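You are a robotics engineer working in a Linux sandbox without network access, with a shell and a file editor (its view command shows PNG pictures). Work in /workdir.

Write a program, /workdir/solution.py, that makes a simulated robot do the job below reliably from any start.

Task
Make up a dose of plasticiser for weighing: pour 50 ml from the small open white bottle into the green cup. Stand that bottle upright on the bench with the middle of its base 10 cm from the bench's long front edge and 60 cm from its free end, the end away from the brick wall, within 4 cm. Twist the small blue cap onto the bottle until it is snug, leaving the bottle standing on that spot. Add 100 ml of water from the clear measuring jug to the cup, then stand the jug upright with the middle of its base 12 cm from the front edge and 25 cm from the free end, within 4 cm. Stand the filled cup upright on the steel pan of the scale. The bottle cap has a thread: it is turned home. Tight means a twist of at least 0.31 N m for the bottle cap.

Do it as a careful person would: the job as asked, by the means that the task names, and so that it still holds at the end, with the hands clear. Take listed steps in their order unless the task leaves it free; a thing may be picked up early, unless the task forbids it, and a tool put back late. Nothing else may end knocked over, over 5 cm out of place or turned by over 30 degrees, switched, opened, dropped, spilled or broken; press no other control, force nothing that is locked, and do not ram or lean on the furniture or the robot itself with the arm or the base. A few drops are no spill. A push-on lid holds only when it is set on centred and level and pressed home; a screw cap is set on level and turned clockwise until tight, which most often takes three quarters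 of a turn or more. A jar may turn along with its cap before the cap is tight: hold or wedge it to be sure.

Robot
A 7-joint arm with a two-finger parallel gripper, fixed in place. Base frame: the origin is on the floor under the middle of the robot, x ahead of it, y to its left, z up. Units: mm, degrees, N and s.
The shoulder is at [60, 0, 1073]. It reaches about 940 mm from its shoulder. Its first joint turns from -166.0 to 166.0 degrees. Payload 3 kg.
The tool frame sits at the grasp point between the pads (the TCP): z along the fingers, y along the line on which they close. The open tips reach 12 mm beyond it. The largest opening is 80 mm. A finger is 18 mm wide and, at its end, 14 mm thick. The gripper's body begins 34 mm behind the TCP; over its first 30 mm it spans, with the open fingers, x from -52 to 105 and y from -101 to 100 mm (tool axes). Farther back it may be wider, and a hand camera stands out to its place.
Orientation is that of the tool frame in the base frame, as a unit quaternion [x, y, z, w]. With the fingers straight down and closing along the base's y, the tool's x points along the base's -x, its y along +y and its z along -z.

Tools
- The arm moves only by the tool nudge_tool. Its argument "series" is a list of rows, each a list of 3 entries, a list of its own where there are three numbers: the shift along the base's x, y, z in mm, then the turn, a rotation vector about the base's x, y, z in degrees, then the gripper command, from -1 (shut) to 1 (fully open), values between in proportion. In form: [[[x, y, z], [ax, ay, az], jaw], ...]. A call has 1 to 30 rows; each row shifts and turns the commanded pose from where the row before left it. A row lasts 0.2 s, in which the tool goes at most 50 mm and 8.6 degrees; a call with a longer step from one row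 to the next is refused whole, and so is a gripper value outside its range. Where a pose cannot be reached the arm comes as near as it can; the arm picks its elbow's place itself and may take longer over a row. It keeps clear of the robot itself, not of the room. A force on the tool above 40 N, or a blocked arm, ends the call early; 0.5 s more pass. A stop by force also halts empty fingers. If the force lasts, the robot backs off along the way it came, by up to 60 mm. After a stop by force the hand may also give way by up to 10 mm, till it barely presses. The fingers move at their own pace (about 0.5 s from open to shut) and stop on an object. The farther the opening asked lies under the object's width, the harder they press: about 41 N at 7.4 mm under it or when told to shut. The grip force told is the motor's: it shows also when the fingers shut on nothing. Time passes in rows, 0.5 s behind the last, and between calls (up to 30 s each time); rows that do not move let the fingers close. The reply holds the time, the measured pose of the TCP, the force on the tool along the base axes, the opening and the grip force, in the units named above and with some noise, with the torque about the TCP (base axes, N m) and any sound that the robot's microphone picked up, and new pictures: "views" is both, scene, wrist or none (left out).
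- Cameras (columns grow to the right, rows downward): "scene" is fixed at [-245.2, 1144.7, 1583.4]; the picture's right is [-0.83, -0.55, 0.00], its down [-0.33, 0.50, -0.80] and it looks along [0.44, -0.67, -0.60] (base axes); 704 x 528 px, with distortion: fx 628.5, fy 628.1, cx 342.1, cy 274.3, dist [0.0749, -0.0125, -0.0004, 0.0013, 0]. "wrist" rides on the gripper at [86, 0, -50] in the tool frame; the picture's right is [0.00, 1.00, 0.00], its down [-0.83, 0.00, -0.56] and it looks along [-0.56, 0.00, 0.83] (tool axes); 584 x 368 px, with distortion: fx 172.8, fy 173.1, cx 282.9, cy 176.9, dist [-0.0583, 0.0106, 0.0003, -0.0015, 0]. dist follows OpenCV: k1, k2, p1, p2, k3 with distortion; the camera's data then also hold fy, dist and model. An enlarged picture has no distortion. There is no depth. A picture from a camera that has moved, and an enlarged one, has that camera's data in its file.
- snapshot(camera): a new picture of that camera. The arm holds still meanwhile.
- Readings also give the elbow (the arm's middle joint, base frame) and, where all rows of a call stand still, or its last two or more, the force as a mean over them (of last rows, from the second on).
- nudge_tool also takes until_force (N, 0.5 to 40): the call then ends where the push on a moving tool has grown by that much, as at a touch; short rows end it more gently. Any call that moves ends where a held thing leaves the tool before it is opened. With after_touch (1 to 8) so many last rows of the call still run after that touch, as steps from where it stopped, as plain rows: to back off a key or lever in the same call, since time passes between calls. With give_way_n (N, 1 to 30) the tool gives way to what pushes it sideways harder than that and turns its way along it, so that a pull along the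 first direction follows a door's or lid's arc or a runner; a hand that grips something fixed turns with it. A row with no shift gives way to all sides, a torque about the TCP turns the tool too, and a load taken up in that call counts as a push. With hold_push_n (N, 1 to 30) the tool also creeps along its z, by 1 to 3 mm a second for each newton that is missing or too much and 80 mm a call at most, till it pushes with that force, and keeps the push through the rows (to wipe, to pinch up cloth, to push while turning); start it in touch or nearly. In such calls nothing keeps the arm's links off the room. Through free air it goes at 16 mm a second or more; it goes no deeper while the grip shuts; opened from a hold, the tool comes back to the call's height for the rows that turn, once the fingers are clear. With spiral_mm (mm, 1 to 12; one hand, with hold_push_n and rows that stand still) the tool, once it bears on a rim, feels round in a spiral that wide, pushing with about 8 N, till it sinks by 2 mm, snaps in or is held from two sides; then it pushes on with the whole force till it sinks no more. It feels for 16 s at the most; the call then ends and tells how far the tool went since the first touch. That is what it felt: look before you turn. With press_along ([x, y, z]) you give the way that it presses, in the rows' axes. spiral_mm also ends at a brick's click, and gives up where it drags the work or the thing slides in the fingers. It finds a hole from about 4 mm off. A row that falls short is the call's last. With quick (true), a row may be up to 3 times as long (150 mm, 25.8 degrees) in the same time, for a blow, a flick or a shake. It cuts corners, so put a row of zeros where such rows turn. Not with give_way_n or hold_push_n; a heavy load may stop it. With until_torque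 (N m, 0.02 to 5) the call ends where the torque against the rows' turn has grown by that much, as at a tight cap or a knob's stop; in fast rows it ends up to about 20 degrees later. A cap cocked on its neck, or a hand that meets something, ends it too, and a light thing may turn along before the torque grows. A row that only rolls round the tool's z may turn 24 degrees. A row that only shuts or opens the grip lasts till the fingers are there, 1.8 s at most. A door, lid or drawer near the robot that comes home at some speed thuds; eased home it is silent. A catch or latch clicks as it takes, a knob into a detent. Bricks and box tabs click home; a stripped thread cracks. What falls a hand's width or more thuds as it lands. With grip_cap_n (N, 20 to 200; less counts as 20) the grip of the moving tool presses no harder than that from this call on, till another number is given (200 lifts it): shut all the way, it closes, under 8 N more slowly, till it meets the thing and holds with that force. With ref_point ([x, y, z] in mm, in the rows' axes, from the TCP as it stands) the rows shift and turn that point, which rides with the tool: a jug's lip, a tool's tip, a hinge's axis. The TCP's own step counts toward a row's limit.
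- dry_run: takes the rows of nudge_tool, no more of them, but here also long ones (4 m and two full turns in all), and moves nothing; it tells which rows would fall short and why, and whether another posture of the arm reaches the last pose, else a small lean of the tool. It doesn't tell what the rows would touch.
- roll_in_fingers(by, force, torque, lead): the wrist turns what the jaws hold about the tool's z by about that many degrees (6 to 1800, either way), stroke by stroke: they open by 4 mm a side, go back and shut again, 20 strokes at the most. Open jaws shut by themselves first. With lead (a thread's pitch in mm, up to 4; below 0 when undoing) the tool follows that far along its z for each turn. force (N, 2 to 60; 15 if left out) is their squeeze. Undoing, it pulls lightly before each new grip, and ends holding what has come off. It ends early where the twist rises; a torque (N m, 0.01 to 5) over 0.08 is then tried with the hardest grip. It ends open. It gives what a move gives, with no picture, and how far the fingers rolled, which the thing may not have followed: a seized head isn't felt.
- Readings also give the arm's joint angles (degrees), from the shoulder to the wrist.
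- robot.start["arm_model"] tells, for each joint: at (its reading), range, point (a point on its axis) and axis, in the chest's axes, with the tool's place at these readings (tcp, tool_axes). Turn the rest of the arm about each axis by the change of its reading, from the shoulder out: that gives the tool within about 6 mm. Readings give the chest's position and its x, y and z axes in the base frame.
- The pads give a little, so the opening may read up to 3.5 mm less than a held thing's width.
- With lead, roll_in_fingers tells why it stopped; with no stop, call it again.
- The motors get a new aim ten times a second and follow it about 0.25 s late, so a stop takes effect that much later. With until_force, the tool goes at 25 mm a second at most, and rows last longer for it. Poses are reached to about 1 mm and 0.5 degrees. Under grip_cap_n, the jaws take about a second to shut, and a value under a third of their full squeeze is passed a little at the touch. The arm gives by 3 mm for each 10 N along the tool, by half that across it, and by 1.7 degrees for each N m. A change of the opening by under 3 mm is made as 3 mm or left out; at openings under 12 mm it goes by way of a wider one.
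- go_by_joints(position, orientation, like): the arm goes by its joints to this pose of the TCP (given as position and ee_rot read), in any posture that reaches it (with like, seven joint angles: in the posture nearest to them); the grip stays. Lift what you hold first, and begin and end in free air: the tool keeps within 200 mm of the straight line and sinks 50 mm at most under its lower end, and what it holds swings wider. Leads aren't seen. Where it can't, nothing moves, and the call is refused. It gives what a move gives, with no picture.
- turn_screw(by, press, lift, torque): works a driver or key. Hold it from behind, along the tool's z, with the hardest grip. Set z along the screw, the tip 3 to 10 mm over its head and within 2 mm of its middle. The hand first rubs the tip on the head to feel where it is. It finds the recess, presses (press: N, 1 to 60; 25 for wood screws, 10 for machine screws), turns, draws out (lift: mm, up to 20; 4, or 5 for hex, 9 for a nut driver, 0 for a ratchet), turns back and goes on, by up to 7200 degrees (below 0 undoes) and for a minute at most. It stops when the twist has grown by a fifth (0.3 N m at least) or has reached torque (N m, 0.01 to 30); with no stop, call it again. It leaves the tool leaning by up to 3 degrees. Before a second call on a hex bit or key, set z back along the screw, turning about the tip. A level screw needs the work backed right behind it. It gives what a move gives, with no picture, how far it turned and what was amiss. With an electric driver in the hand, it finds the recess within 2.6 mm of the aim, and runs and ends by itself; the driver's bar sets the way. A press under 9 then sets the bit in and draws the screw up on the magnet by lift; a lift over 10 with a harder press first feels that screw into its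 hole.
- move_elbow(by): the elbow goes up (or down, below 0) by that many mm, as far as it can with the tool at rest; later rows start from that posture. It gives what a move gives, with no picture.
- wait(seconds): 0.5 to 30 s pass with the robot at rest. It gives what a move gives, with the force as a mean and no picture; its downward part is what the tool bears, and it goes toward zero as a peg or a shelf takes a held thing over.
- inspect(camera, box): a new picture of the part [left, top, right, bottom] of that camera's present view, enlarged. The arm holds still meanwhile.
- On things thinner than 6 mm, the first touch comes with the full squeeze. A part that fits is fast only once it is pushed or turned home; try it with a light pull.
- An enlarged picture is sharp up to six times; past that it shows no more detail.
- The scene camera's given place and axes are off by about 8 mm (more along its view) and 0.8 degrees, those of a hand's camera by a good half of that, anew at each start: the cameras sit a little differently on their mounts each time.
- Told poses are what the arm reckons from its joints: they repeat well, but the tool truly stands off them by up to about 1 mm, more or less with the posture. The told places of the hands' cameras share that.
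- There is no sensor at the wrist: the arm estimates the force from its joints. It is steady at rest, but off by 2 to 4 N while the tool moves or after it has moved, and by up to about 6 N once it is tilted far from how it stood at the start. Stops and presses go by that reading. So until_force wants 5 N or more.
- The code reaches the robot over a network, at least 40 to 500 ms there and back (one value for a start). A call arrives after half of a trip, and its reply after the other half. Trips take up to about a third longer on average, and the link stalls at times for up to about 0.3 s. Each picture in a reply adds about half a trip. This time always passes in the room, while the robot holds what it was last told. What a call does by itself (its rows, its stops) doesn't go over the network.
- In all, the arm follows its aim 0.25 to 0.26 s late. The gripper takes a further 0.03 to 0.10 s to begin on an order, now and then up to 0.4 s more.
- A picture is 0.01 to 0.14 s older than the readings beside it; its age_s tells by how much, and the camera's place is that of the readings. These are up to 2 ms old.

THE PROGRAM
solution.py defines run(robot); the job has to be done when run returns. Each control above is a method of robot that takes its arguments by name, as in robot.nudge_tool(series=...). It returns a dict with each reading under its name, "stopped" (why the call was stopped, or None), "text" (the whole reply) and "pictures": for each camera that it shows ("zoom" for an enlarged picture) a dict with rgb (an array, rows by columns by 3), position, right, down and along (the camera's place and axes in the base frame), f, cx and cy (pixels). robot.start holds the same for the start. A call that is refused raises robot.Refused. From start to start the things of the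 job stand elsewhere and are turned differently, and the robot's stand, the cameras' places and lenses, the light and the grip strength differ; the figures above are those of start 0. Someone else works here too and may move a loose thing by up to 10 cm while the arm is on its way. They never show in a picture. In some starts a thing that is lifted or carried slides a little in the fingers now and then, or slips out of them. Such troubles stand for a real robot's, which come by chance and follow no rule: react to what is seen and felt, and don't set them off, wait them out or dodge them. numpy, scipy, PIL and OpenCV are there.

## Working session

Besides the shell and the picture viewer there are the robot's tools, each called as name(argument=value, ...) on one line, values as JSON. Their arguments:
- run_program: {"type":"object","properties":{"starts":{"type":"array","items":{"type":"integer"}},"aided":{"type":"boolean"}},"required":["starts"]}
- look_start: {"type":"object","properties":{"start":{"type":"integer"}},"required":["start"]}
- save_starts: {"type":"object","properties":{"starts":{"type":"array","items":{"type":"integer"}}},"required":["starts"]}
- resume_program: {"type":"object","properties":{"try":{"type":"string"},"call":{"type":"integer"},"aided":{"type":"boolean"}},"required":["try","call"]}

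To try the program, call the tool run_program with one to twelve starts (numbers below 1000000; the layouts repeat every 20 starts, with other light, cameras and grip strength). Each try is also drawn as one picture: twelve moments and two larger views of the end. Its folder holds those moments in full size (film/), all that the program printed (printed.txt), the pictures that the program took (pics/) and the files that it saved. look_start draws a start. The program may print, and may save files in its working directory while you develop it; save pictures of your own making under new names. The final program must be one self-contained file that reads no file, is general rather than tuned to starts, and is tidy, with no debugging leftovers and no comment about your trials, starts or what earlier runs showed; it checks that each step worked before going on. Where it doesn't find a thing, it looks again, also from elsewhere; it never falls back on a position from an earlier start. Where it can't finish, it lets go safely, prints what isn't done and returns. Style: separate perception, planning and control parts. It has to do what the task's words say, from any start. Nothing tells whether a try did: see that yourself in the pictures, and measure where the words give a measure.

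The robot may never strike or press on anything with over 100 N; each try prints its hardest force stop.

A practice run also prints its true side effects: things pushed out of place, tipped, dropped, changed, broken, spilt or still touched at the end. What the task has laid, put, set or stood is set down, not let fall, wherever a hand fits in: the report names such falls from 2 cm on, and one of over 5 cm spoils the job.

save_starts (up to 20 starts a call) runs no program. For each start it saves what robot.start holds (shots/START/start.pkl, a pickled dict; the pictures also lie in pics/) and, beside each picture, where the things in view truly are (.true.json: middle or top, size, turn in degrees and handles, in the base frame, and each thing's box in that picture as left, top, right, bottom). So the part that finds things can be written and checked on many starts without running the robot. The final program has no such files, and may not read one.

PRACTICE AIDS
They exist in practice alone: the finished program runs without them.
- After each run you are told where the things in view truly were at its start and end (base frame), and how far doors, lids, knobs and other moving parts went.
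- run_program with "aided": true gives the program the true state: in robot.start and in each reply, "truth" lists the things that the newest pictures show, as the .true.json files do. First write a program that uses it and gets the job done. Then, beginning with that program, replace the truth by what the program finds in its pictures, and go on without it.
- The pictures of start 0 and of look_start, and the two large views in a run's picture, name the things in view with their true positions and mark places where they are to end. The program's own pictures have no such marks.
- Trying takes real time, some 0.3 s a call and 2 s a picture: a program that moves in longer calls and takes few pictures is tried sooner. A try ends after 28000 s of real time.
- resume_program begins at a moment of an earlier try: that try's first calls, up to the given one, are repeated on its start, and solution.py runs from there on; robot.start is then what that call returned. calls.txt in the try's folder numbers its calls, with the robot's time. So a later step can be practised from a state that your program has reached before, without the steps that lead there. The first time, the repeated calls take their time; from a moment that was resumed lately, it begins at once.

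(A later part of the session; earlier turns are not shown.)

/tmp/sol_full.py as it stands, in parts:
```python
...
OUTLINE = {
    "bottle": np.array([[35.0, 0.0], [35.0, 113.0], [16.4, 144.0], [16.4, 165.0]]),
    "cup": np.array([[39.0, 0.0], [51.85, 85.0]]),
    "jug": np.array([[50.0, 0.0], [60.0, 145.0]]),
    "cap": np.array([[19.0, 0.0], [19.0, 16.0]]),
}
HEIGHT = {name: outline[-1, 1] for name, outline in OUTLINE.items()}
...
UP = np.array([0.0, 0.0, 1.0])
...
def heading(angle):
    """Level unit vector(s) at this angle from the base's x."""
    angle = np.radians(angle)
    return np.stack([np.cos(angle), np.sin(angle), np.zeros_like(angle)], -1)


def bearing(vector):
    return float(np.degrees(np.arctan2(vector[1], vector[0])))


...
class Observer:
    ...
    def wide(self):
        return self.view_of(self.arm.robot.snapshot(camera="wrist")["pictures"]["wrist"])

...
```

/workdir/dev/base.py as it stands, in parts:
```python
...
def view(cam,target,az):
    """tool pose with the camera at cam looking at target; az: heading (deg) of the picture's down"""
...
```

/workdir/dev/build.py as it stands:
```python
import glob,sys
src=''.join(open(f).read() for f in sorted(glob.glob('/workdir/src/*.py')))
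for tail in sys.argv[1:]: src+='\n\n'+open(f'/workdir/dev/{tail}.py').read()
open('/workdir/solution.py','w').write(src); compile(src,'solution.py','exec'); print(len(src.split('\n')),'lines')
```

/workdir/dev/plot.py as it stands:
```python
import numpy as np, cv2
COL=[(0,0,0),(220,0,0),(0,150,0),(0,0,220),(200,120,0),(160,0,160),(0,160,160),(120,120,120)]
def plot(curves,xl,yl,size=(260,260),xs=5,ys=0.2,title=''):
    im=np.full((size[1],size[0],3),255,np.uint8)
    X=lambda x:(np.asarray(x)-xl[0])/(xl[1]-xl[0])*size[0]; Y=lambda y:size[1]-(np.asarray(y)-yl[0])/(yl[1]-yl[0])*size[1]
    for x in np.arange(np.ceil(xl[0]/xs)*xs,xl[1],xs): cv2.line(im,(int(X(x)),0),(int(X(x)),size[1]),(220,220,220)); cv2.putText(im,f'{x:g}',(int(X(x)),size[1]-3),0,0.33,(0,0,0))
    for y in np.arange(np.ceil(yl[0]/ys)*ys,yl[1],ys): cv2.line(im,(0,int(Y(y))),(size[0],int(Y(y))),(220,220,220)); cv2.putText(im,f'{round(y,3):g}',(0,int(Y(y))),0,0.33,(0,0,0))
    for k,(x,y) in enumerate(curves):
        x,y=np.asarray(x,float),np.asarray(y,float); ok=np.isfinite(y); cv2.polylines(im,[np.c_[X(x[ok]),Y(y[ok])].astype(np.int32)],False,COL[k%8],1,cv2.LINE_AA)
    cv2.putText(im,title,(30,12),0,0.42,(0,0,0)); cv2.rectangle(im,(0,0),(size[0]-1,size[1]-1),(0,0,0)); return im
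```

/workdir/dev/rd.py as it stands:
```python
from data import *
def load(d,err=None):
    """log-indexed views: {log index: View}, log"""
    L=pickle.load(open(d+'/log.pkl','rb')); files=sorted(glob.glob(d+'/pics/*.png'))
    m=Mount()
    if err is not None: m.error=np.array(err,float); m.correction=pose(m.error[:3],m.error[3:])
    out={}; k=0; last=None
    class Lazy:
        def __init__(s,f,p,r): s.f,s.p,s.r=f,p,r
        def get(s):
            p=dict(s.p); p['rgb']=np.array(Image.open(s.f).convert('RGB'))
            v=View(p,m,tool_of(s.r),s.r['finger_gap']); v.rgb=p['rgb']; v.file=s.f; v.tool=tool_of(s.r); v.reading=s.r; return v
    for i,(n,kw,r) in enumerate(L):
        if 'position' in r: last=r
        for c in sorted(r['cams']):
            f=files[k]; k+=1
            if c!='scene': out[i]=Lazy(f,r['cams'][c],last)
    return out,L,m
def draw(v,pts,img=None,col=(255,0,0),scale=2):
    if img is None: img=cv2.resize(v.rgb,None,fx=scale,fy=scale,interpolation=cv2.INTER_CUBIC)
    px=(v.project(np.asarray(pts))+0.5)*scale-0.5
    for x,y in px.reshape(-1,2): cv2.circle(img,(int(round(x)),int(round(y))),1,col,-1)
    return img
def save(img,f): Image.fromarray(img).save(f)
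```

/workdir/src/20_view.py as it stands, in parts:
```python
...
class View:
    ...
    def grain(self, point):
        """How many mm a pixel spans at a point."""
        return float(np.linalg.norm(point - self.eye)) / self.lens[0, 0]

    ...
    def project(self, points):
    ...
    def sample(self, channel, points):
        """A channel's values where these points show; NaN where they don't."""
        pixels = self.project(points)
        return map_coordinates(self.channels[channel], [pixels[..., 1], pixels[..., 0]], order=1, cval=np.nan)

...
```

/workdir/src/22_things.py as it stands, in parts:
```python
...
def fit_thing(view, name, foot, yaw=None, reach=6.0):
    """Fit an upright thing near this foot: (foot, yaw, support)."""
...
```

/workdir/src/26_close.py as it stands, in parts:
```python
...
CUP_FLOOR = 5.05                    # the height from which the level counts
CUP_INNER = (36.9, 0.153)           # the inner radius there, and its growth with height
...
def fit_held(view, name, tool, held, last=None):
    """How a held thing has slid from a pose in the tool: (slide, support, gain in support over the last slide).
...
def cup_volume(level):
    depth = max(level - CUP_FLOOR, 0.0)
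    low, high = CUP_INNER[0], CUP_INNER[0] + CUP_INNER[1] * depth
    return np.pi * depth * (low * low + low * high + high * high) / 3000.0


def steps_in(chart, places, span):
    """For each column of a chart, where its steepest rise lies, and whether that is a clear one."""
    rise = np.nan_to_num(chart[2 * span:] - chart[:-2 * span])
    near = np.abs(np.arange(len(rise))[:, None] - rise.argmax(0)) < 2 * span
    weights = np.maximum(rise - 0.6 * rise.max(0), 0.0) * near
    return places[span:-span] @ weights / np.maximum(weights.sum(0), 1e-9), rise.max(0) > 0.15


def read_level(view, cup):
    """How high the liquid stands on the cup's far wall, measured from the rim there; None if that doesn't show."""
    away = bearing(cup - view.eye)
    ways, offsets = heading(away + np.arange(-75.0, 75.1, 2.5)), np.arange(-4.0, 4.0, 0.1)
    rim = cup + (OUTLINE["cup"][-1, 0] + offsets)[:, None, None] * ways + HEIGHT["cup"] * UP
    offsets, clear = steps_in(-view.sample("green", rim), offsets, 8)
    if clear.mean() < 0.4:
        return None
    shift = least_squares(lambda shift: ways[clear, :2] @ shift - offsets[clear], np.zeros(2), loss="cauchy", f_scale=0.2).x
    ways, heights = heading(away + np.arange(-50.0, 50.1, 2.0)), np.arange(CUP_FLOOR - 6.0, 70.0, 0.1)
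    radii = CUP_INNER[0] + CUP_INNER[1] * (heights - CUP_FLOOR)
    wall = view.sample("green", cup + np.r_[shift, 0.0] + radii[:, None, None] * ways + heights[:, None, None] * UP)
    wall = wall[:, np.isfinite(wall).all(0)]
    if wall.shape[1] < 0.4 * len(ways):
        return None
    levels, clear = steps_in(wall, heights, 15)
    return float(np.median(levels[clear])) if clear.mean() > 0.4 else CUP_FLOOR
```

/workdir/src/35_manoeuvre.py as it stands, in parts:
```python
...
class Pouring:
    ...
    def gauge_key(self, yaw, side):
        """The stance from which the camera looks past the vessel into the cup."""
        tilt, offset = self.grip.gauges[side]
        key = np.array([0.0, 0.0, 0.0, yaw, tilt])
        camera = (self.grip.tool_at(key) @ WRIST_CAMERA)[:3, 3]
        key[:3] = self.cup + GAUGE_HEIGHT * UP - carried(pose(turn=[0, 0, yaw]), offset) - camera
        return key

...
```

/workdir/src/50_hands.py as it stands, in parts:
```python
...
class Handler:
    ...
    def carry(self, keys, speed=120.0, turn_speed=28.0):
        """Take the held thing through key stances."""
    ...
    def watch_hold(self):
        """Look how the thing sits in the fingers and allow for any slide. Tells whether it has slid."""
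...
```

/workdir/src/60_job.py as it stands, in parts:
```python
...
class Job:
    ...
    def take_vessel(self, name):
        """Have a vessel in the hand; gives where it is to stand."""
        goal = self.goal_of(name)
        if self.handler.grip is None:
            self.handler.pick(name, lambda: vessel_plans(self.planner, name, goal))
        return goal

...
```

```bash
cd /workdir/dev; cat > /tmp/lv.py <<'E'
import sys; sys.path.insert(0,'/workdir/dev')
from rd import *
from plot import plot
d=sys.argv[1]
V,L,m=load(d,np.load(d+'/mount.npy'))
st=pickle.load(open(d+'/state.pkl','rb')); 
lv=[(int(l.split()[0]),l.split()[2:]) for l in open(d+'/notes.txt') if l.split()[1]=='level']
cup=np.array([float(x) for x in sys.argv[2].split(',')]+[850.]) if len(sys.argv)>2 and ',' in sys.argv[2] else st['foot']['cup']
ims=[]
for i,txt in lv[int(sys.argv[3]):int(sys.argv[4])]:
    v=V[i].get()
    c=fit_thing(v,'cup',cup,None,8.)[0]
    away=bearing(c-v.eye)
    l0=float(txt[0])
    ways, heights = heading(away + np.arange(-30.0, 30.1, 2.0)), np.arange(l0-7, l0+7, 0.1)
    radii = CUP_INNER[0] + CUP_INNER[1] * (heights - CUP_FLOOR)
    P=c + radii[:, None, None] * ways + heights[:, None, None] * UP
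    px=v.project(P)
    ch=[np.nanmedian(map_coordinates(v.rgb[...,k].astype(float),[px[...,1],px[...,0]],order=1),1) for k in range(3)]
    g=np.nanmedian(v.sample('green',P),1)
    ims.append(plot([(heights,g*50),(heights,ch[0]),(heights,ch[1]),(heights,ch[2])],(l0-7,l0+7),(0,90),(300,240),2,20,f'{i} {txt}'))
while len(ims)%4: ims.append(ims[0]*0)
save(np.vstack([np.hstack(ims[k:k+4]) for k in range(0,len(ims),4)]),'/tmp/m.png')
E
python3 /tmp/lv.py /workdir/runs/027_start21 x 7 23
```

```text
(no output)
```

View /tmp/m.png

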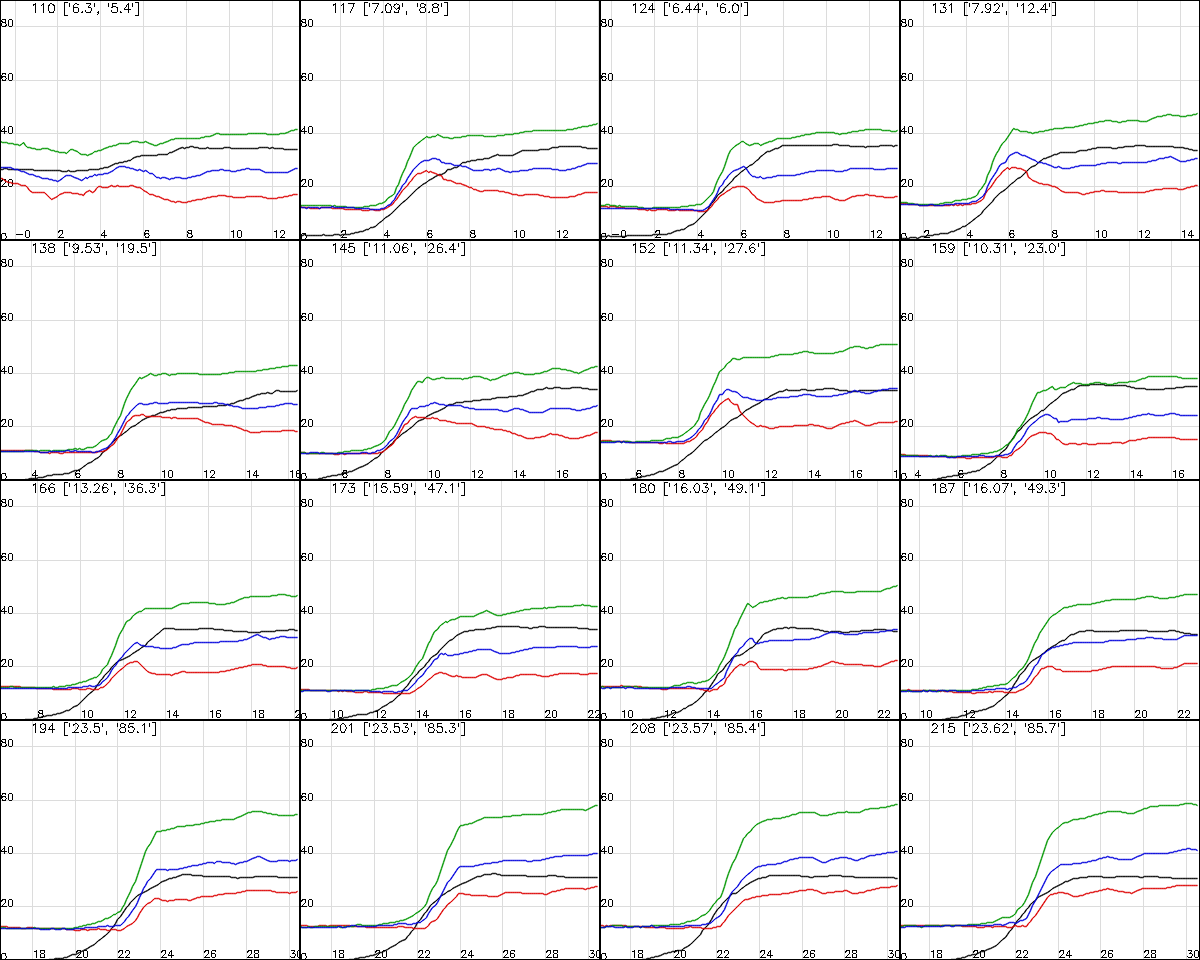

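```bash
cd /workdir; for r in 022_start26 024_start6 025_start7 026_start10 026_start4; do echo $r; grep -E "level|scale|display" runs/$r/notes.txt | awk '{printf "%s:%s/%s ", $1,$3,$4}'; echo; done; cat dev/tail_cal.py; ls /tmp/*.py
```

```text
022_start26

024_start6
85:4.5/0.0 91:4.5/0.0 97:4.5/0.0 103:4.5/0.0 109:4.5/0.0 115:4.5/0.0 121:4.5/0.0 127:4.5/0.0 133:4.5/0.0 139:4.5/0.0 145:4.5/0.0 151:4.5/0.0 157:4.5/0.0 163:4.5/0.0 169:4.5/0.0 175:4.5/0.0 181:4.5/0.0 187:4.5/0.0 193:4.5/0.0 199:4.5/0.0 205:4.5/0.0 211:4.5/0.0 217:4.5/0.0 223:10.4/25.7 
025_start7

026_start10
88:4.5/0.0 95:4.5/0.0 103:4.5/0.0 111:4.5/0.0 119:4.5/0.0 128:4.5/0.0 136:4.5/0.0 144:4.5/0.0 152:4.5/0.0 160:4.5/0.0 168:4.5/0.0 177:4.5/0.0 185:4.5/0.0 193:4.5/0.0 201:4.5/0.0 209:8.6/17.7 217:11.5/30.7 226:12.4/34.7 234:14.2/43.0 242:14.1/42.5 250:14.6/44.8 258:15.5/49.0 266:16.0/51.3 274:16.7/54.6 282:16.6/54.1 290:17.1/56.5 298:18.7/64.1 306:18.6/63.6 315:4.5/0.0 
026_start4
77:4.5/0.0 85:4.5/0.0 94:4.5/0.0 103:4.5/0.0 111:4.5/0.0 119:4.5/0.0 127:4.5/0.0 135:4.5/0.0 143:4.5/0.0 151:4.5/0.0 159:4.5/0.0 167:4.5/0.0 176:4.5/0.0 184:4.5/0.0 192:4.5/0.0 200:4.5/0.0 209:9.9/23.5 217:9.8/23.0 225:9.7/22.6 233:9.8/23.0 241:9.8/23.0 249:9.8/23.0 258:11.3/29.8 266:11.35/30.0 274:11.3/29.8 282:11.3/29.8 290:11.35/30.0 298:11.4/30.2 306:12.2/33.8 314:12.3/34.3 323:13.7/40.7 332:13.6/40.2 340:13.7/40.7 348:13.7/40.7 356:13.7/40.7 364:13.85/41.3 372:13.7/40.7 380:13.8/41.1 388:13.65/40.4 396:13.7/40.7 404:13.65/40.4 412:15.25/47.8 420:14.9/46.2 428:15.6/49.4 436:17.9/60.2 444:18.95/65.2 452:19.1/66.0 460:20.1/70.8 468:20.35/72.0 477:21.8/79.0 485:21.6/78.0 
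def dev_run(robot):
    job=Job(robot); job.observer.survey()
    h,arm,ob,sc=job.handler,job.arm,job.observer,job.scene; b=sc.bench
    u,v,_=b.local(sc.pan)
    goal=sc.pan-55*heading(b.yaw+90)
    h.put_down(h.pick("cup", lambda: cup_plans(job.planner,[goal])).goal)
    sv=View(robot.start['pictures']['scene']); c=sv.project(b.point(u,v+135,345))
    box=[int(max(c[0]-60,0)),int(max(c[1]-50,0)),int(min(c[0]+60,704)),int(c[1]+50)]
    def display():
        robot.inspect(camera='scene',box=box); note('DISPLAY')
    display()
    t=[x for x in robot.start['truth'] if 'tare' in x['name']][0]
    top=np.array(t['handles'][0]); ax=np.array(t['axis']); ax/=np.linalg.norm(ax)
    T=np.array([aimed_pose(top-130*ax,ax,heading(y)) for y in range(0,360,20)])
    i,J=postures(T); c=job.planner.best_way(arm.joints,J,np.minimum(1,np.minimum(job.planner.clearance(J,0)/25,joint_margin(J)/20)),0)
    arm.swing(c[1]); arm.grip(0); arm.glide(pose(top-30*ax-arm.aim[:3,3])@arm.aim); print(arm.press(26*ax,12.0,1.5),(arm.tool[:3,3]-top)@ax); arm.shift(-110*ax)
    ob.locate('cup'); display()
    spot=job.take_vessel('jug')
    d=job.dosers['jug']; pouring=Pouring(job.planner,h.grip,spot); h.lift(CARRY_HEIGHT+150)
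    course=d.go_to_gauge(pouring)
    def level():
        view=ob.confirm('cup',sc.foot['cup'],reach=12.0,held=h.held)
        return read_level(view,sc.foot['cup'])
    lv=level(); out=[]
    tilt=54.0
    for k in range(50):
        tilt+=1.0 if lv<5 else 0.3 if lv<20 else 0.6
        globals()['next_tilt']=lambda *a: tilt
        d.dip(pouring,*course)
        if h.watch_hold(): h.carry([pouring.gauge_key(*course)], 50.0, 10.0); tilt-=1.5
        lv=level(); display()
        if lv>5: out.append((round(d.tilt,1),round(lv,1)))
        if lv>39: break
    print(' '.join(f'{a}:{b}' for a,b in out))
/tmp/a.py
/tmp/b.py
/tmp/c.py
/tmp/d.py
/tmp/d2.py
/tmp/d3.py
/tmp/e.py
/tmp/f.py
/tmp/g.py
/tmp/h.py
/tmp/h2.py
/tmp/i.py
/tmp/i2.py
/tmp/i3.py
/tmp/i4.py
/tmp/i5.py
/tmp/j.py
/tmp/k.py
/tmp/lv.py
/tmp/new22.py
/tmp/ns.py
/tmp/sol_cap.py
/tmp/sol_full.py
/tmp/t.py
/tmp/t2.py
/tmp/w.py
/tmp/w2.py
/tmp/w3.pygrep: runs/022_start26/notes.txt: No such file or directory
```

```bash
cd /workdir; ls runs/019_start21 runs/019_start26 runs/026_start4; cat runs/019_start21/printed.txt | head -50; cat /tmp/k.py | head -40
```

```text
runs/019_start21:
calls.txt
film
film.png
log.pkl
mount.npy
notes.txt
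pics
printed.txt
solution.py
state.pkl

runs/019_start26:
calls.txt
film
film.png
log.pkl
mount.npy
notes.txt
pics
printed.txt
solution.py
state.pkl

runs/026_start4:
calls.txt
film
film.png
log.pkl
mount.npy
notes.txt
pics
printed.txt
solution.py
state.pkl
Done: find the bench and the things.
Done: pour the plasticiser (56 ml).
Done: stand the bottle on its spot (4 mm off).
Done: cap the bottle (0.40 N m, 7 mm off).
Done: add the water (100 ml).
Done: stand the jug on its spot (3 mm off).
Done: stand the cup on the scale (1 mm from the pan's middle).
Done: check that all is in place (bottle 7 mm off, jug 2 mm off).
import sys; sys.path.insert(0,'/workdir/dev')
from rd import *
d='runs/019_start21'
V,L,m=load(d,np.load(d+'/mount.npy'))
ims=[]
for i in (52,87,108,236,292)+tuple(k for k in V if 303<k<316 and L[k][0]=='inspect'):
    v=V[i].get(); t=[x for x in L[i][2]['truth'] if x['name']=='mixing cup'][0]
    foot=np.r_[t['centre'][:2],850.]; f,_,r=fit_thing(v,'cup',foot,reach=6)
    off=v.eye-f
    print(i,(f-foot).round(1),round(r,2),'eye',np.hypot(*off[:2]).round(),off[2].round(),round(v.grain(f),2),round(read_level(v,f),2))
    c=v.project(f+50*UP).astype(int); h=int(62/v.grain(f+85*UP)*1.1)
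    im=cv2.getRectSubPix(v.rgb,(2*h,2*h),tuple(map(float,c))); im=cv2.resize(im,(400,400),interpolation=cv2.INTER_CUBIC)
    im=np.clip(im.astype(float)*1.6,0,255).astype(np.uint8); cv2.putText(im,str(i),(4,14),0,0.5,(255,255,0),1); ims.append(im)
while len(ims)%4: ims.append(0*ims[0])
save(np.vstack([np.hstack(ims[k:k+4]) for k in range(0,len(ims),4)]),'/tmp/h.png')
```

```bash
cd /workdir; cat > /tmp/lv2.py <<'E'
import sys; sys.path.insert(0,'/workdir/dev')
from rd import *
from plot import plot
def levels(d):
    V,L,m=load(d,np.load(d+'/mount.npy'))
    lv=[(int(l.split()[0]),l.split()[2:]) for l in open(d+'/notes.txt') if l.split()[1]=='level']
    for i,txt in lv:
        i=max(k for k in V if k<=i and any(x['name']=='mixing cup' for x in L[k][2].get('truth',[])))
        t=[x for x in L[i][2]['truth'] if x['name']=='mixing cup'][0]
        yield i,txt,V[i],np.r_[t['centre'][:2],850. if t['centre'][2]<920 else 955.]
if __name__=='__main__':
  ims=[]
  for d,pick in (('019_start21',(-5,-4,-1)),('019_start26',(-7,-3,-1)),('026_start4',(17,35)),('026_start10',(16,26))):
    ls=list(levels('/workdir/runs/'+d))
    for k in pick:
        i,txt,v,cup=ls[k]; v=v.get()
        c=fit_thing(v,'cup',cup,None,8.)[0]
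        away=bearing(c-v.eye)
        l0=read_level(v,c)
        ways, heights = heading(away + np.arange(-30.0, 30.1, 2.0)), np.arange(l0-7, l0+7, 0.1)
        radii = CUP_INNER[0] + CUP_INNER[1] * (heights - CUP_FLOOR)
        P=c + radii[:, None, None] * ways + heights[:, None, None] * UP
        px=v.project(P)
        ch=[np.nanmedian(map_coordinates(v.rgb[...,k].astype(float),[px[...,1],px[...,0]],order=1),1) for k in range(3)]
        g=np.nanmedian(v.sample('green',P),1)
        ims.append(plot([(heights,g*50),(heights,ch[0]),(heights,ch[1]),(heights,ch[2])],(l0-7,l0+7),(0,140),(300,240),2,20,f'{d} {i} {l0:.1f}'))
        cc=v.project(c+50*UP).astype(int); h=int(62/v.grain(c+85*UP)*1.0)
        im=cv2.getRectSubPix(v.rgb,(2*h,2*h),tuple(map(float,cc))); ims.append(cv2.resize(im,(300,300),interpolation=cv2.INTER_CUBIC)[30:270])
  while len(ims)%4: ims.append(ims[0]*0)
  save(np.vstack([np.hstack(ims[k:k+4]) for k in range(0,len(ims),4)]),'/tmp/m.png')
E
python3 /tmp/lv2.py
```

```text
(no output)
```

View /tmp/m.png

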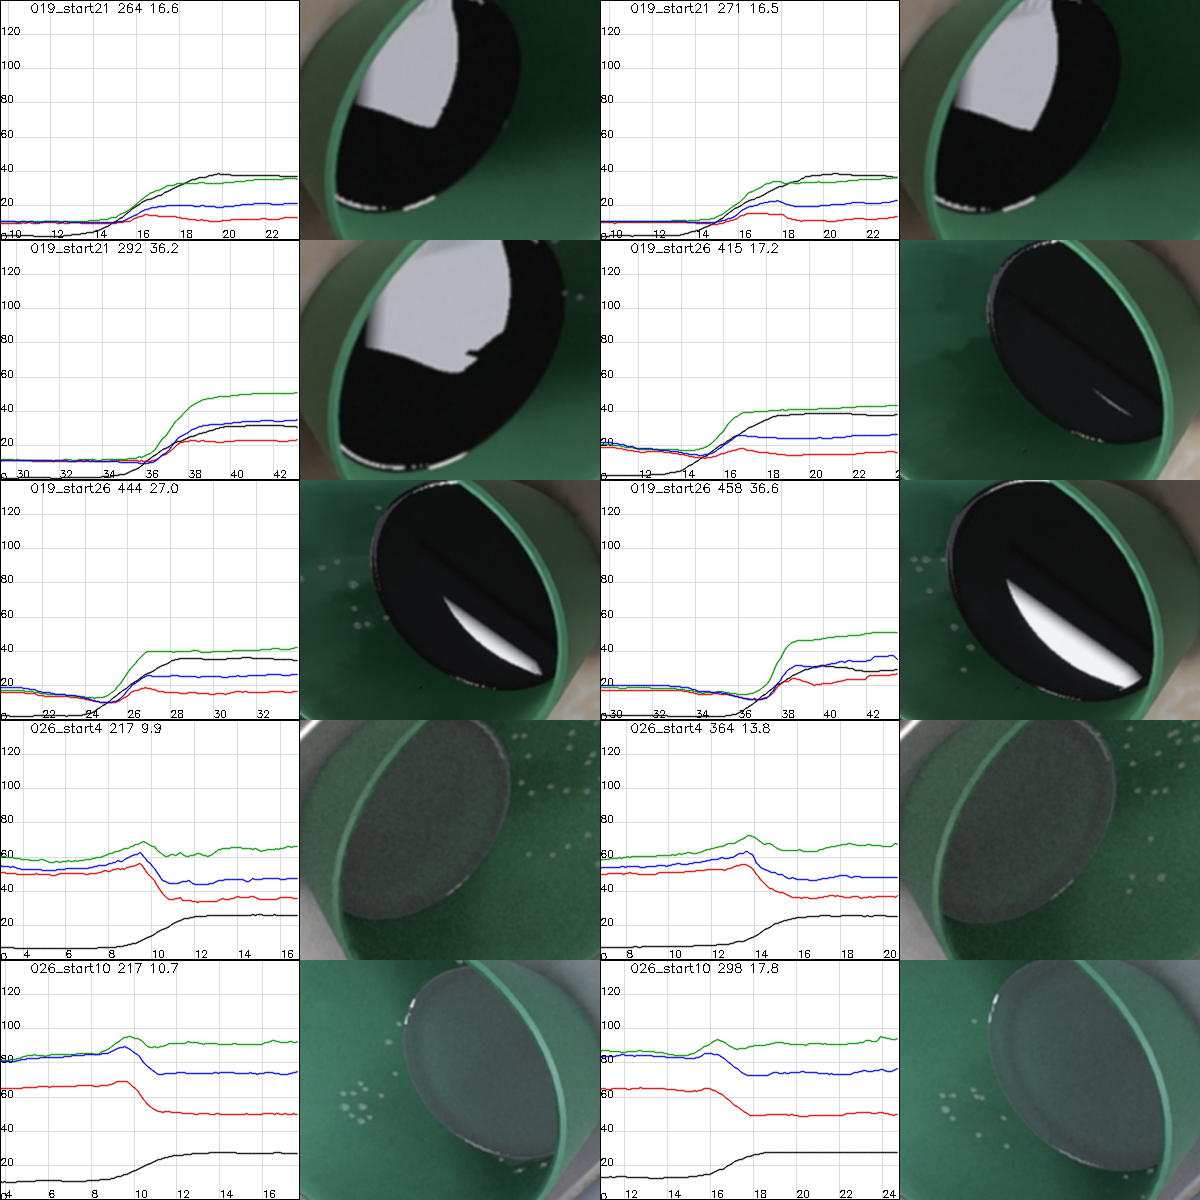

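```bash
cd /workdir; cat > /tmp/lv3.py <<'E'
import sys; sys.path.insert(0,'/tmp')
from lv2 import *
def read2(view,cup):
    away = bearing(cup - view.eye)
    ways, offsets = heading(away + np.arange(-75.0, 75.1, 2.5)), np.arange(-4.0, 4.0, 0.1)
    rim = cup + (OUTLINE["cup"][-1, 0] + offsets)[:, None, None] * ways + HEIGHT["cup"] * UP
    offsets, clear = steps_in(-view.sample("green", rim), offsets, 8)
    shift = least_squares(lambda shift: ways[clear, :2] @ shift - offsets[clear], np.zeros(2), loss="cauchy", f_scale=0.2).x
    ways, heights = heading(away + np.arange(-50.0, 50.1, 2.0)), np.arange(CUP_FLOOR - 6.0, 70.0, 0.1)
    radii = CUP_INNER[0] + CUP_INNER[1] * (heights - CUP_FLOOR)
    P=cup + np.r_[shift, 0.0] + radii[:, None, None] * ways + heights[:, None, None] * UP
    wall = view.sample("green", P)
    ok=np.isfinite(wall).all(0)
    levels, clear = steps_in(wall[:,ok], heights, 15)
    if clear.mean()<=0.4: return None
    coarse=np.median(levels[clear])
    view.channels['G']=np.exp(view.levels[...,1])
    near=np.abs(heights-coarse)<4.5
    G=view.sample('G',P[near][:,ok])
    l2,c2=steps_in(G/G[-1],heights[near],8)
    return coarse,np.median(l2[c2]) if c2.any() else np.nan,c2.mean(),np.subtract(*np.percentile(l2[c2],[75,25])) if c2.any() else np.nan,*shift
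if __name__=='__main__':
  for d in sys.argv[1:]:
    for i,txt,v,cup in levels('/workdir/runs/'+d):
        v=v.get(); c=fit_thing(v,'cup',cup,None,8.)[0]
        r=read2(v,c)
        if r: print(d,i,np.round(r,2),round(cup_volume(r[1]),1))
E
python3 /tmp/lv3.py 027_start21 019_start21 019_start26
```

```text
027_start21 96 [ 6.39  4.56  0.06  1.   -0.17  2.  ] 0.0
027_start21 103 [6.25 4.36 0.2  0.26 0.89 0.95] 0.0
027_start21 110 [6.28 4.24 0.22 0.37 0.8  0.54] 0.0
027_start21 117 [7.12 6.29 1.   0.19 0.84 0.82] 5.3
027_start21 124 [6.44 6.44 1.   0.47 0.76 0.79] 6.0
027_start21 131 [7.93 6.8  1.   0.29 0.86 1.11] 7.5
027_start21 138 [9.55 9.17 1.   0.18 0.71 0.73] 17.9
027_start21 145 [11.06 10.3   1.    0.25  0.74  1.06] 23.0
027_start21 152 [11.35 10.38  1.    0.21  0.3   0.91] 23.3
027_start21 159 [10.33 10.54  1.    0.43  0.74  0.69] 24.0
027_start21 166 [13.27 13.56  1.    0.29  0.71  1.46] 37.7
027_start21 173 [15.59 15.96  1.    0.28 -0.36  1.93] 48.8
027_start21 180 [16.04 16.44  1.    0.25  0.6   1.55] 51.1
027_start21 187 [16.08 16.49  1.    0.29  0.79  0.84] 51.3
027_start21 194 [23.51 24.04  1.    0.2   0.42  1.03] 87.8
027_start21 201 [23.54 24.06  1.    0.28  0.62  0.8 ] 87.9
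027_start21 208 [23.58 24.09  1.    0.24  0.78  1.04] 88.1
027_start21 215 [23.64 24.11  1.    0.26  0.82  0.76] 88.1
027_start21 222 [30.94 31.54  1.    0.2   0.85  1.04] 126.2
027_start21 230 [32.06 32.69  1.    0.23  0.93  0.8 ] 132.3
027_start21 237 [33.95 34.59  1.    0.26  0.8   0.76] 142.5
027_start21 244 [34.02 34.66  1.    0.27  0.84  0.85] 142.8
019_start21 87 [ 8.49  8.25  1.    0.26 -1.54  0.96] 13.9
019_start21 94 [11.88 11.69  1.    0.19  0.03  1.07] 29.2
019_start21 101 [14.5  14.61  1.    0.35  0.3   1.33] 42.5
019_start21 108 [16.69 16.9   1.    0.31 -1.4   1.08] 53.2
019_start21 236 [16.77 17.09  1.    0.17  0.67  0.57] 54.1
019_start21 243 [16.53 17.    1.    0.12  0.77  0.14] 53.7
019_start21 250 [16.6  17.09  1.    0.15  0.7   0.04] 54.1
019_start21 257 [16.53 17.03  1.    0.16  0.68  0.25] 53.9
019_start21 264 [16.62 17.12  1.    0.13  0.51  0.45] 54.2
019_start21 271 [16.55 17.02  1.    0.17  0.66  0.33] 53.8
019_start21 278 [30.86 31.02  1.    0.31  0.27 -0.19] 123.5
019_start21 285 [35.17 35.72  1.    0.12  0.56 -0.43] 148.6
019_start21 292 [36.23 36.65  1.    0.12  0.46 -0.62] 153.7
019_start26 160 [ 9.9   9.21  1.    1.04 -0.99  2.05] 18.1
019_start26 167 [13.81 13.33  1.    1.2  -1.09  1.98] 36.6
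019_start26 174 [17.19 17.    1.    1.29 -0.9   2.09] 53.7
019_start26 393 [17.13 17.08  1.    1.51 -0.31  0.6 ] 54.0
019_start26 400 [17.04 17.15  1.    1.28 -0.41  1.01] 54.4
019_start26 407 [17.09 17.19  1.    2.42 -0.24  0.93] 54.6
019_start26 415 [17.22 17.1   1.    1.89 -0.46  0.96] 54.2
019_start26 422 [17.25 17.19  1.    2.28 -0.97  0.72] 54.6
019_start26 429 [17.09 17.08  1.    2.26 -0.35  0.62] 54.0
019_start26 437 [24.98 24.53  1.    1.44 -0.45  0.29] 90.2
019_start26 444 [27.03 26.99  1.    0.74 -0.56  0.74] 102.6
019_start26 451 [34.39 34.56  1.    2.16  0.74  0.07] 142.3
019_start26 458 [36.55 36.73  1.    2.15  0.96 -0.04] 154.1
```

```bash
cd /workdir; cat > /tmp/lv4.py <<'E'
import sys; sys.path.insert(0,'/tmp')
from lv2 import *
ims=[]
for d,k in (('019_start26',-10),('019_start26',-5),('019_start26',-1),('019_start21',-1),('027_start21',20)):
    ls=list(levels('/workdir/runs/'+d)); i,txt,v,cup=ls[k]; view=v.get(); cup0=cup; cup=fit_thing(view,'cup',cup,None,8.)[0]
    away = bearing(cup - view.eye); print(d,i,(cup-cup0).round(1),(view.eye-cup).round(),view.grain(cup))
    ways, offsets = heading(away + np.arange(-75.0, 75.1, 2.5)), np.arange(-4.0, 4.0, 0.1)
    rim = cup + (OUTLINE["cup"][-1, 0] + offsets)[:, None, None] * ways + HEIGHT["cup"] * UP
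    offsets, clear = steps_in(-view.sample("green", rim), offsets, 8)
    shift = least_squares(lambda shift: ways[clear, :2] @ shift - offsets[clear], np.zeros(2), loss="cauchy", f_scale=0.2).x
    ways, heights = heading(away + np.arange(-70.0, 70.1, 0.25)), np.arange(CUP_FLOOR, 45.0, 0.1)
    radii = CUP_INNER[0] + CUP_INNER[1] * (heights - CUP_FLOOR)
    P=cup + np.r_[shift, 0.0] + radii[:, None, None] * ways + heights[:, None, None] * UP
    px=view.project(P)
    im=cv2.remap(view.rgb,px[...,0].astype(np.float32),px[...,1].astype(np.float32),cv2.INTER_LINEAR)[::-1]
    im=np.clip(im*2.0,0,255).astype(np.uint8); im[::50,::4]=255
    ims.append(im)
ims.append(ims[0]*0)
save(np.vstack([np.hstack(ims[k:k+2]) for k in range(0,len(ims),2)]),'/tmp/m.png')
E
python3 /tmp/lv4.py
```

```text
019_start26 393 [ 0.5 -0.2  0. ] [-130.   83.  328.] 0.7259234100345295
019_start26 429 [0.9 0.  0. ] [-131.   84.  327.] 0.6873106294951757
019_start26 458 [-0.3  0.3  0. ] [-129.   83.  327.] 0.6553089565002954
019_start21 292 [0.9 0.7 0. ] [ 64. 132. 329.] 0.750719345838416
027_start21 201 [-0.9 -0.5  0. ] [102. 162. 321.] 0.640205549740488
```

View /tmp/m.png

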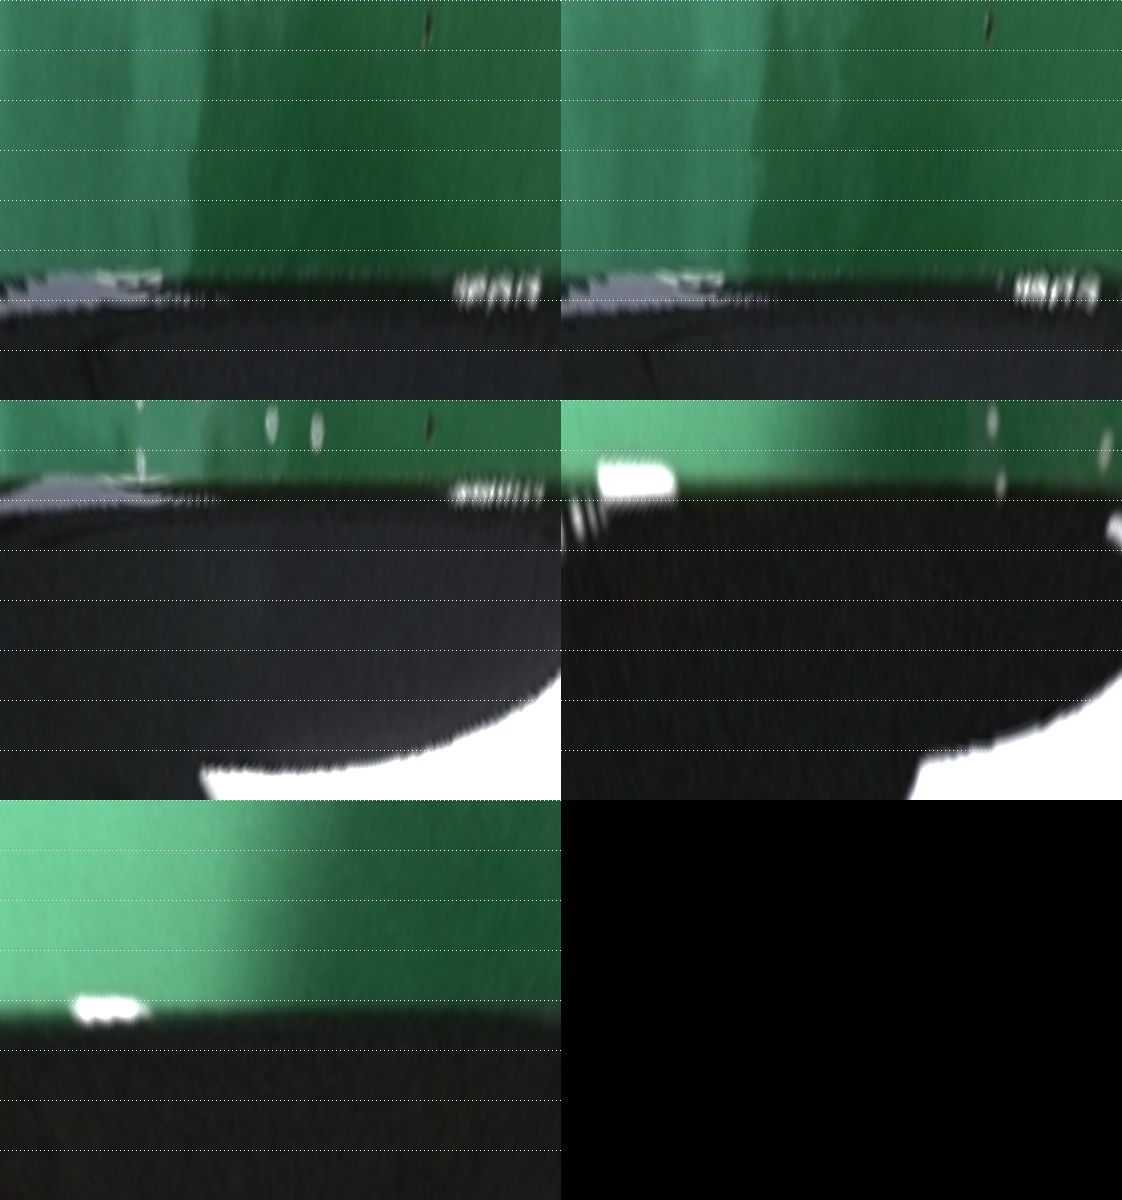

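```bash
cd /workdir; python3 - <<'E'
import re
p='src/26_close.py'; s=open(p).read()
a=s.index('def read_level'); 
s=s[:a]+'''def true_to_rim(view, cup):
    """The cup's foot, set true to the far part of its rim; None if that doesn't show."""
    ways, offsets = heading(bearing(cup - view.eye) + np.arange(-75.0, 75.1, 2.5)), np.arange(-4.0, 4.0, 0.1)
    rim = cup + (OUTLINE["cup"][-1, 0] + offsets)[:, None, None] * ways + HEIGHT["cup"] * UP
    offsets, clear = steps_in(-view.sample("green", rim), offsets, 8)
    if clear.mean() < 0.4:
        return None
    fit = least_squares(lambda shift: ways[clear, :2] @ shift - offsets[clear], np.zeros(2), loss="cauchy", f_scale=0.2)
    return cup + np.r_[fit.x, 0.0]


def read_level(view, cup):
    """How high the liquid stands on the cup's far wall; None if that doesn't show.

    The level is found where the green begins. A wet film greys the wall above it, so it is then
    measured as the step in brightness, in those columns where nothing is mirrored in the liquid.
    """
    cup = true_to_rim(view, cup)
    if cup is None:
        return None
    ways, heights = heading(bearing(cup - view.eye) + np.arange(-50.0, 50.1, 2.0)), np.arange(CUP_FLOOR - 6.0, 70.0, 0.1)
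    wall = cup + (CUP_INNER[0] + CUP_INNER[1] * (heights - CUP_FLOOR))[:, None, None] * ways + heights[:, None, None] * UP
    wall = wall[:, np.isfinite(view.sample("green", wall)).all(0)]
    if wall.shape[1] < 0.4 * len(ways):
        return None
    levels, clear = steps_in(view.sample("green", wall), heights, 15)
    if clear.mean() < 0.4:
        return CUP_FLOOR
    rough = float(np.median(levels[clear]))
    near = np.abs(heights - rough) < 4.5
    bright = np.exp(view.sample("light", wall[near]))
    bright /= bright[-1]
    dark = np.argsort(bright[heights[near] < rough - 1.0].max(0))[:len(ways) // 3]
    levels, clear = steps_in(bright[:, dark], heights[near], 8)
    return float(np.median(levels[clear])) if clear.mean() > 0.5 else rough
'''
open(p,'w').write(s)
E
python3 dev/build.py; cat dev/data.py | head -20; cat > /tmp/lv5.py <<'E'
import sys; sys.path.insert(0,'/tmp')
from lv2 import *
for d in sys.argv[1:]:
    out=[]
    for i,txt,v,cup in levels('/workdir/runs/'+d):
        v=v.get(); c=fit_thing(v,'cup',cup,None,8.)[0]
        r=read_level(v,c)
        out.append(f'{r:.2f}/{cup_volume(r):.1f}' if r else 'None')
    print(d,' '.join(out))
E
python3 /tmp/lv5.py 027_start21 019_start21 019_start26
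```

```text
2162 lines
import sys,glob,pickle,json; sys.path.insert(0,'/workdir/dev')
from world import *
from PIL import Image
def pic(f):
    d=json.load(open(f.replace('.png','.json'))); d['rgb']=np.array(Image.open(f).convert('RGB')); return d
def run_data(d):
    L=pickle.load(open(d+'/log.pkl','rb'))
    files=sorted(glob.glob(d+'/pics/*.png'))
    out=[]; last=None; k=0
    order=[f for f in files]
    for n,kw,r in L:
        if 'position' in r: last=r
        for c in sorted(r['cams']):
            f=order[k]; k+=1
            assert f.endswith(c+'.png'),(f,c)
            p=dict(r['cams'][c]); p['rgb']=np.array(Image.open(f).convert('RGB')); out.append((c,f,p,last,r.get('truth')))
    return out
def tool_of(r): return pose(r['position'],Rotation.from_quat(r['ee_rot']).as_rotvec(degrees=True))
def all_truth(D):
    t={}
027_start21 5.05/0.0 5.05/0.0 5.05/0.0 5.05/0.0 5.05/0.0 6.30/5.4 6.26/5.2 6.29/5.3 6.32/5.5 6.34/5.5 6.84/7.7 9.19/18.0 10.30/23.0 10.42/23.5 10.48/23.8 13.49/37.4 15.91/48.6 16.42/51.0 16.40/50.9 23.98/87.5 23.96/87.4 23.99/87.5 24.05/87.8 31.51/126.1 32.59/131.8 34.52/142.1 34.59/142.5
019_start21 5.05/0.0 5.05/0.0 5.05/0.0 5.05/0.0 5.05/0.0 8.10/13.2 11.56/28.6 14.37/41.4 16.67/52.1 17.07/54.0 17.08/54.1 17.11/54.2 17.10/54.2 17.16/54.4 17.05/53.9 31.13/124.1 35.75/148.8 36.72/154.0
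019_start26 5.05/0.0 5.05/0.0 5.05/0.0 5.05/0.0 5.05/0.0 5.05/0.0 5.05/0.0 5.05/0.0 5.05/0.0 5.05/0.0 5.05/0.0 9.20/18.1 13.36/36.8 17.09/54.1 17.15/54.4 17.16/54.4 17.13/54.3 17.19/54.6 17.23/54.8 17.03/53.8 24.56/90.4 27.05/103.0 34.74/143.3 36.94/155.3
```

```bash
cd /workdir; python3 - <<'E'
s=open('dev/tail_cal.py').read()
s=s.replace("take_vessel('jug')","take_vessel('bottle')").replace("dosers['jug']","dosers['bottle']")
s=s.replace("tilt=54.0","tilt=77.0; d.tilt=76").replace("1.0 if lv<5 else 0.3 if lv<20 else 0.6","1.0 if lv<5.5 else 0.35 if lv<20 else 0.7").replace("lv>39","lv>31 or tilt>94").replace("if lv>5:","if lv>5.1:")
s=s.replace("if h.watch_hold(): h.carry([pouring.gauge_key(*course)], 50.0, 10.0); tilt-=1.5","fit_held(ob.wide(),'bottle',arm.tool,h.looks,h.slide)")
open('dev/tail_cal2.py','w').write(s)
E
python3 dev/build.py tail_log tail_cal2
```

```text
2246 lines
```

run_program(starts=[2,9], aided=true)

```text
start 2: the program ran to its end; ended at 116 s after 75 calls; force stops 0; side effects: scale tare was pressed out of turn; picture: runs/028_start2/film.png
truly, at the start (base frame, mm): plasticiser bottle middle [563.0, 386.0, 932.0], turned 70.0 degrees; mixing cup middle [275.0, 475.0, 893.0], turned 173.0 degrees; front of the bench top [700.0, 390.0, 850.0], turned 0.0 degrees; measuring jug middle [83.0, 441.0, 922.0], turned -43.0 degrees; bench scale pan top [140.0, 854.0, 955.0], turned 0.0 degrees; scrubbing brush middle [97.0, 594.0, 892.0], turned 2.0 degrees; bench scale tare button middle [200.0, 690.0, 914.0], slid to -0.0 (shut 0.0, open 2.0)
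truly, at the end (base frame, mm): plasticiser bottle middle [563.0, 386.0, 932.0], turned 70.0 degrees; mixing cup middle [141.0, 793.0, 998.0], turned 171.0 degrees; front of the bench top [700.0, 390.0, 850.0], turned 0.0 degrees; measuring jug middle [83.0, 441.0, 922.0], turned -43.0 degrees; bench scale pan top [140.0, 854.0, 955.0], turned 0.0 degrees; bottle cap middle [650.0, 404.0, 858.0], turned 0.0 degrees; half brick middle [520.0, 629.0, 878.0], turned 8.0 degrees; mortar dropping middle [400.0, 594.0, 861.0], turned 100.0 degrees; face brick middle [710.0, 639.0, 878.0], turned -4.0 degrees
truly, parts that move: bench scale tare button slides from 0 (shut) to 2 (open) mm: -0 at the start, -0 to 2 on the way, -0 at the end; power isolator turns from -90 (shut) to 0 (open) degrees: 0 at the start, 0 to 0 on the way, 0 at the end; mortar pump slides from 0 (shut) to 35 (open) mm: -0 at the start, -0 to -0 on the way, -0 at the end; start button slides from 0 (shut) to 5 (open) mm: -0 at the start, -0 to -0 on the way, -0 at the end; spray bottle trigger turns from 0 (shut) to 20 (open) degrees: -0 at the start, -0 to -0 on the way, -0 at the end; belt direction switch turns from -40 (shut) to 40 (open) degrees: 40 at the start, 40 to 40 on the way, 40 at the end; stop button slides from 0 (shut) to 5 (open) mm: -0 at the start, -0 to -0 on the way, -0 at the end; belt speed dial turns from -60 (shut) to 60 (open) degrees: 0 at the start, 0 to 0 on the way, 0 at the end
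False -10.10051519092648
Traceback (most recent call last):
  File "solution.py", line 2205, in run
    try: _G.get('dev_run',_run)(robot)
         ~~~~~~~~~~~~~~~~~~~~~~^^^^^^^
  File "solution.py", line 2229, in dev_run
    spot=job.take_vessel('bottle')
  File "solution.py", line 2107, in take_vessel
    self.handler.pick(name, lambda: vessel_plans(self.planner, name, goal))
    ~~~~~~~~~~~~~~~~~^^^^^^^^^^^^^^^^^^^^^^^^^^^^^^^^^^^^^^^^^^^^^^^^^^^^^^
  File "solution.py", line 1660, in pick
    raise Trouble(f"the {name} could not be taken up")
<run_path>.Trouble: the bottle could not be taken up

start 9: the program ran to its end; ended at 82 s after 49 calls; force stops 0; side effects: none; picture: runs/028_start9/film.png
truly, at the start (base frame, mm): plasticiser bottle middle [511.0, 373.0, 932.0], turned -51.0 degrees; mixing cup middle [230.0, 400.0, 893.0], turned 0.0 degrees; front of the bench top [650.0, 390.0, 850.0], turned 0.0 degrees; measuring jug middle [85.0, 400.0, 922.0], turned 0.0 degrees; bench scale pan top [90.0, 840.0, 955.0], turned 0.0 degrees; masonry sponge middle [220.0, 580.0, 873.0]; mortar dropping middle [350.0, 580.0, 861.0], turned 100.0 degrees; bottle cap middle [600.0, 390.0, 858.0], turned 0.0 degrees
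truly, at the end (base frame, mm): plasticiser bottle middle [511.0, 373.0, 932.0], turned -51.0 degrees; mixing cup middle [89.0, 781.0, 998.0], turned 151.0 degrees; front of the bench top [650.0, 390.0, 850.0], turned 0.0 degrees; measuring jug middle [85.0, 400.0, 922.0], turned 0.0 degrees; bench scale pan top [90.0, 840.0, 955.0], turned 0.0 degrees; bench scale middle [90.0, 820.0, 1060.0], turned 0.0 degrees; bench scale tare button middle [150.0, 676.0, 914.0], slid to -0.0 (shut 0.0, open 2.0); scrubbing brush middle [47.0, 580.0, 892.0], turned 2.0 degrees; wire brush middle [-165.0, 695.0, 870.0], turned 93.0 degrees; spray bottle trigger middle [-197.0, 940.0, 1075.0], turned to -0.0 degrees (shut 0.0, open 20.0); masonry sponge middle [220.0, 580.0, 873.0]; spray bottle middle [-161.0, 940.0, 985.0], turned 0.0 degrees; mortar pump middle [315.0, 935.0, 1054.0], slid to -0.0 (shut 0.0, open 35.0)
truly, parts that move: bench scale tare button slides from 0 (shut) to 2 (open) mm: -0 at the start, -0 to -0 on the way, -0 at the end; power isolator turns from -90 (shut) to 0 (open) degrees: 0 at the start, 0 to 0 on the way, 0 at the end; start button slides from 0 (shut) to 5 (open) mm: -0 at the start, -0 to -0 on the way, -0 at the end; mortar pump slides from 0 (shut) to 35 (open) mm: -0 at the start, -0 to -0 on the way, -0 at the end; spray bottle trigger turns from 0 (shut) to 20 (open) degrees: -0 at the start, -0 to -0 on the way, -0 at the end
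Traceback (most recent call last):
  File "solution.py", line 2205, in run
    try: _G.get('dev_run',_run)(robot)
         ~~~~~~~~~~~~~~~~~~~~~~^^^^^^^
  File "solution.py", line 2223, in dev_run
    t=[x for x in robot.start['truth'] if 'tare' in x['name']][0]
      ~~~~~~~~~~~~~~~~~~~~~~~~~~~~~~~~~~~~~~~~~~~~~~~~~~~~~~~~^^^
IndexError: list index out of range
```

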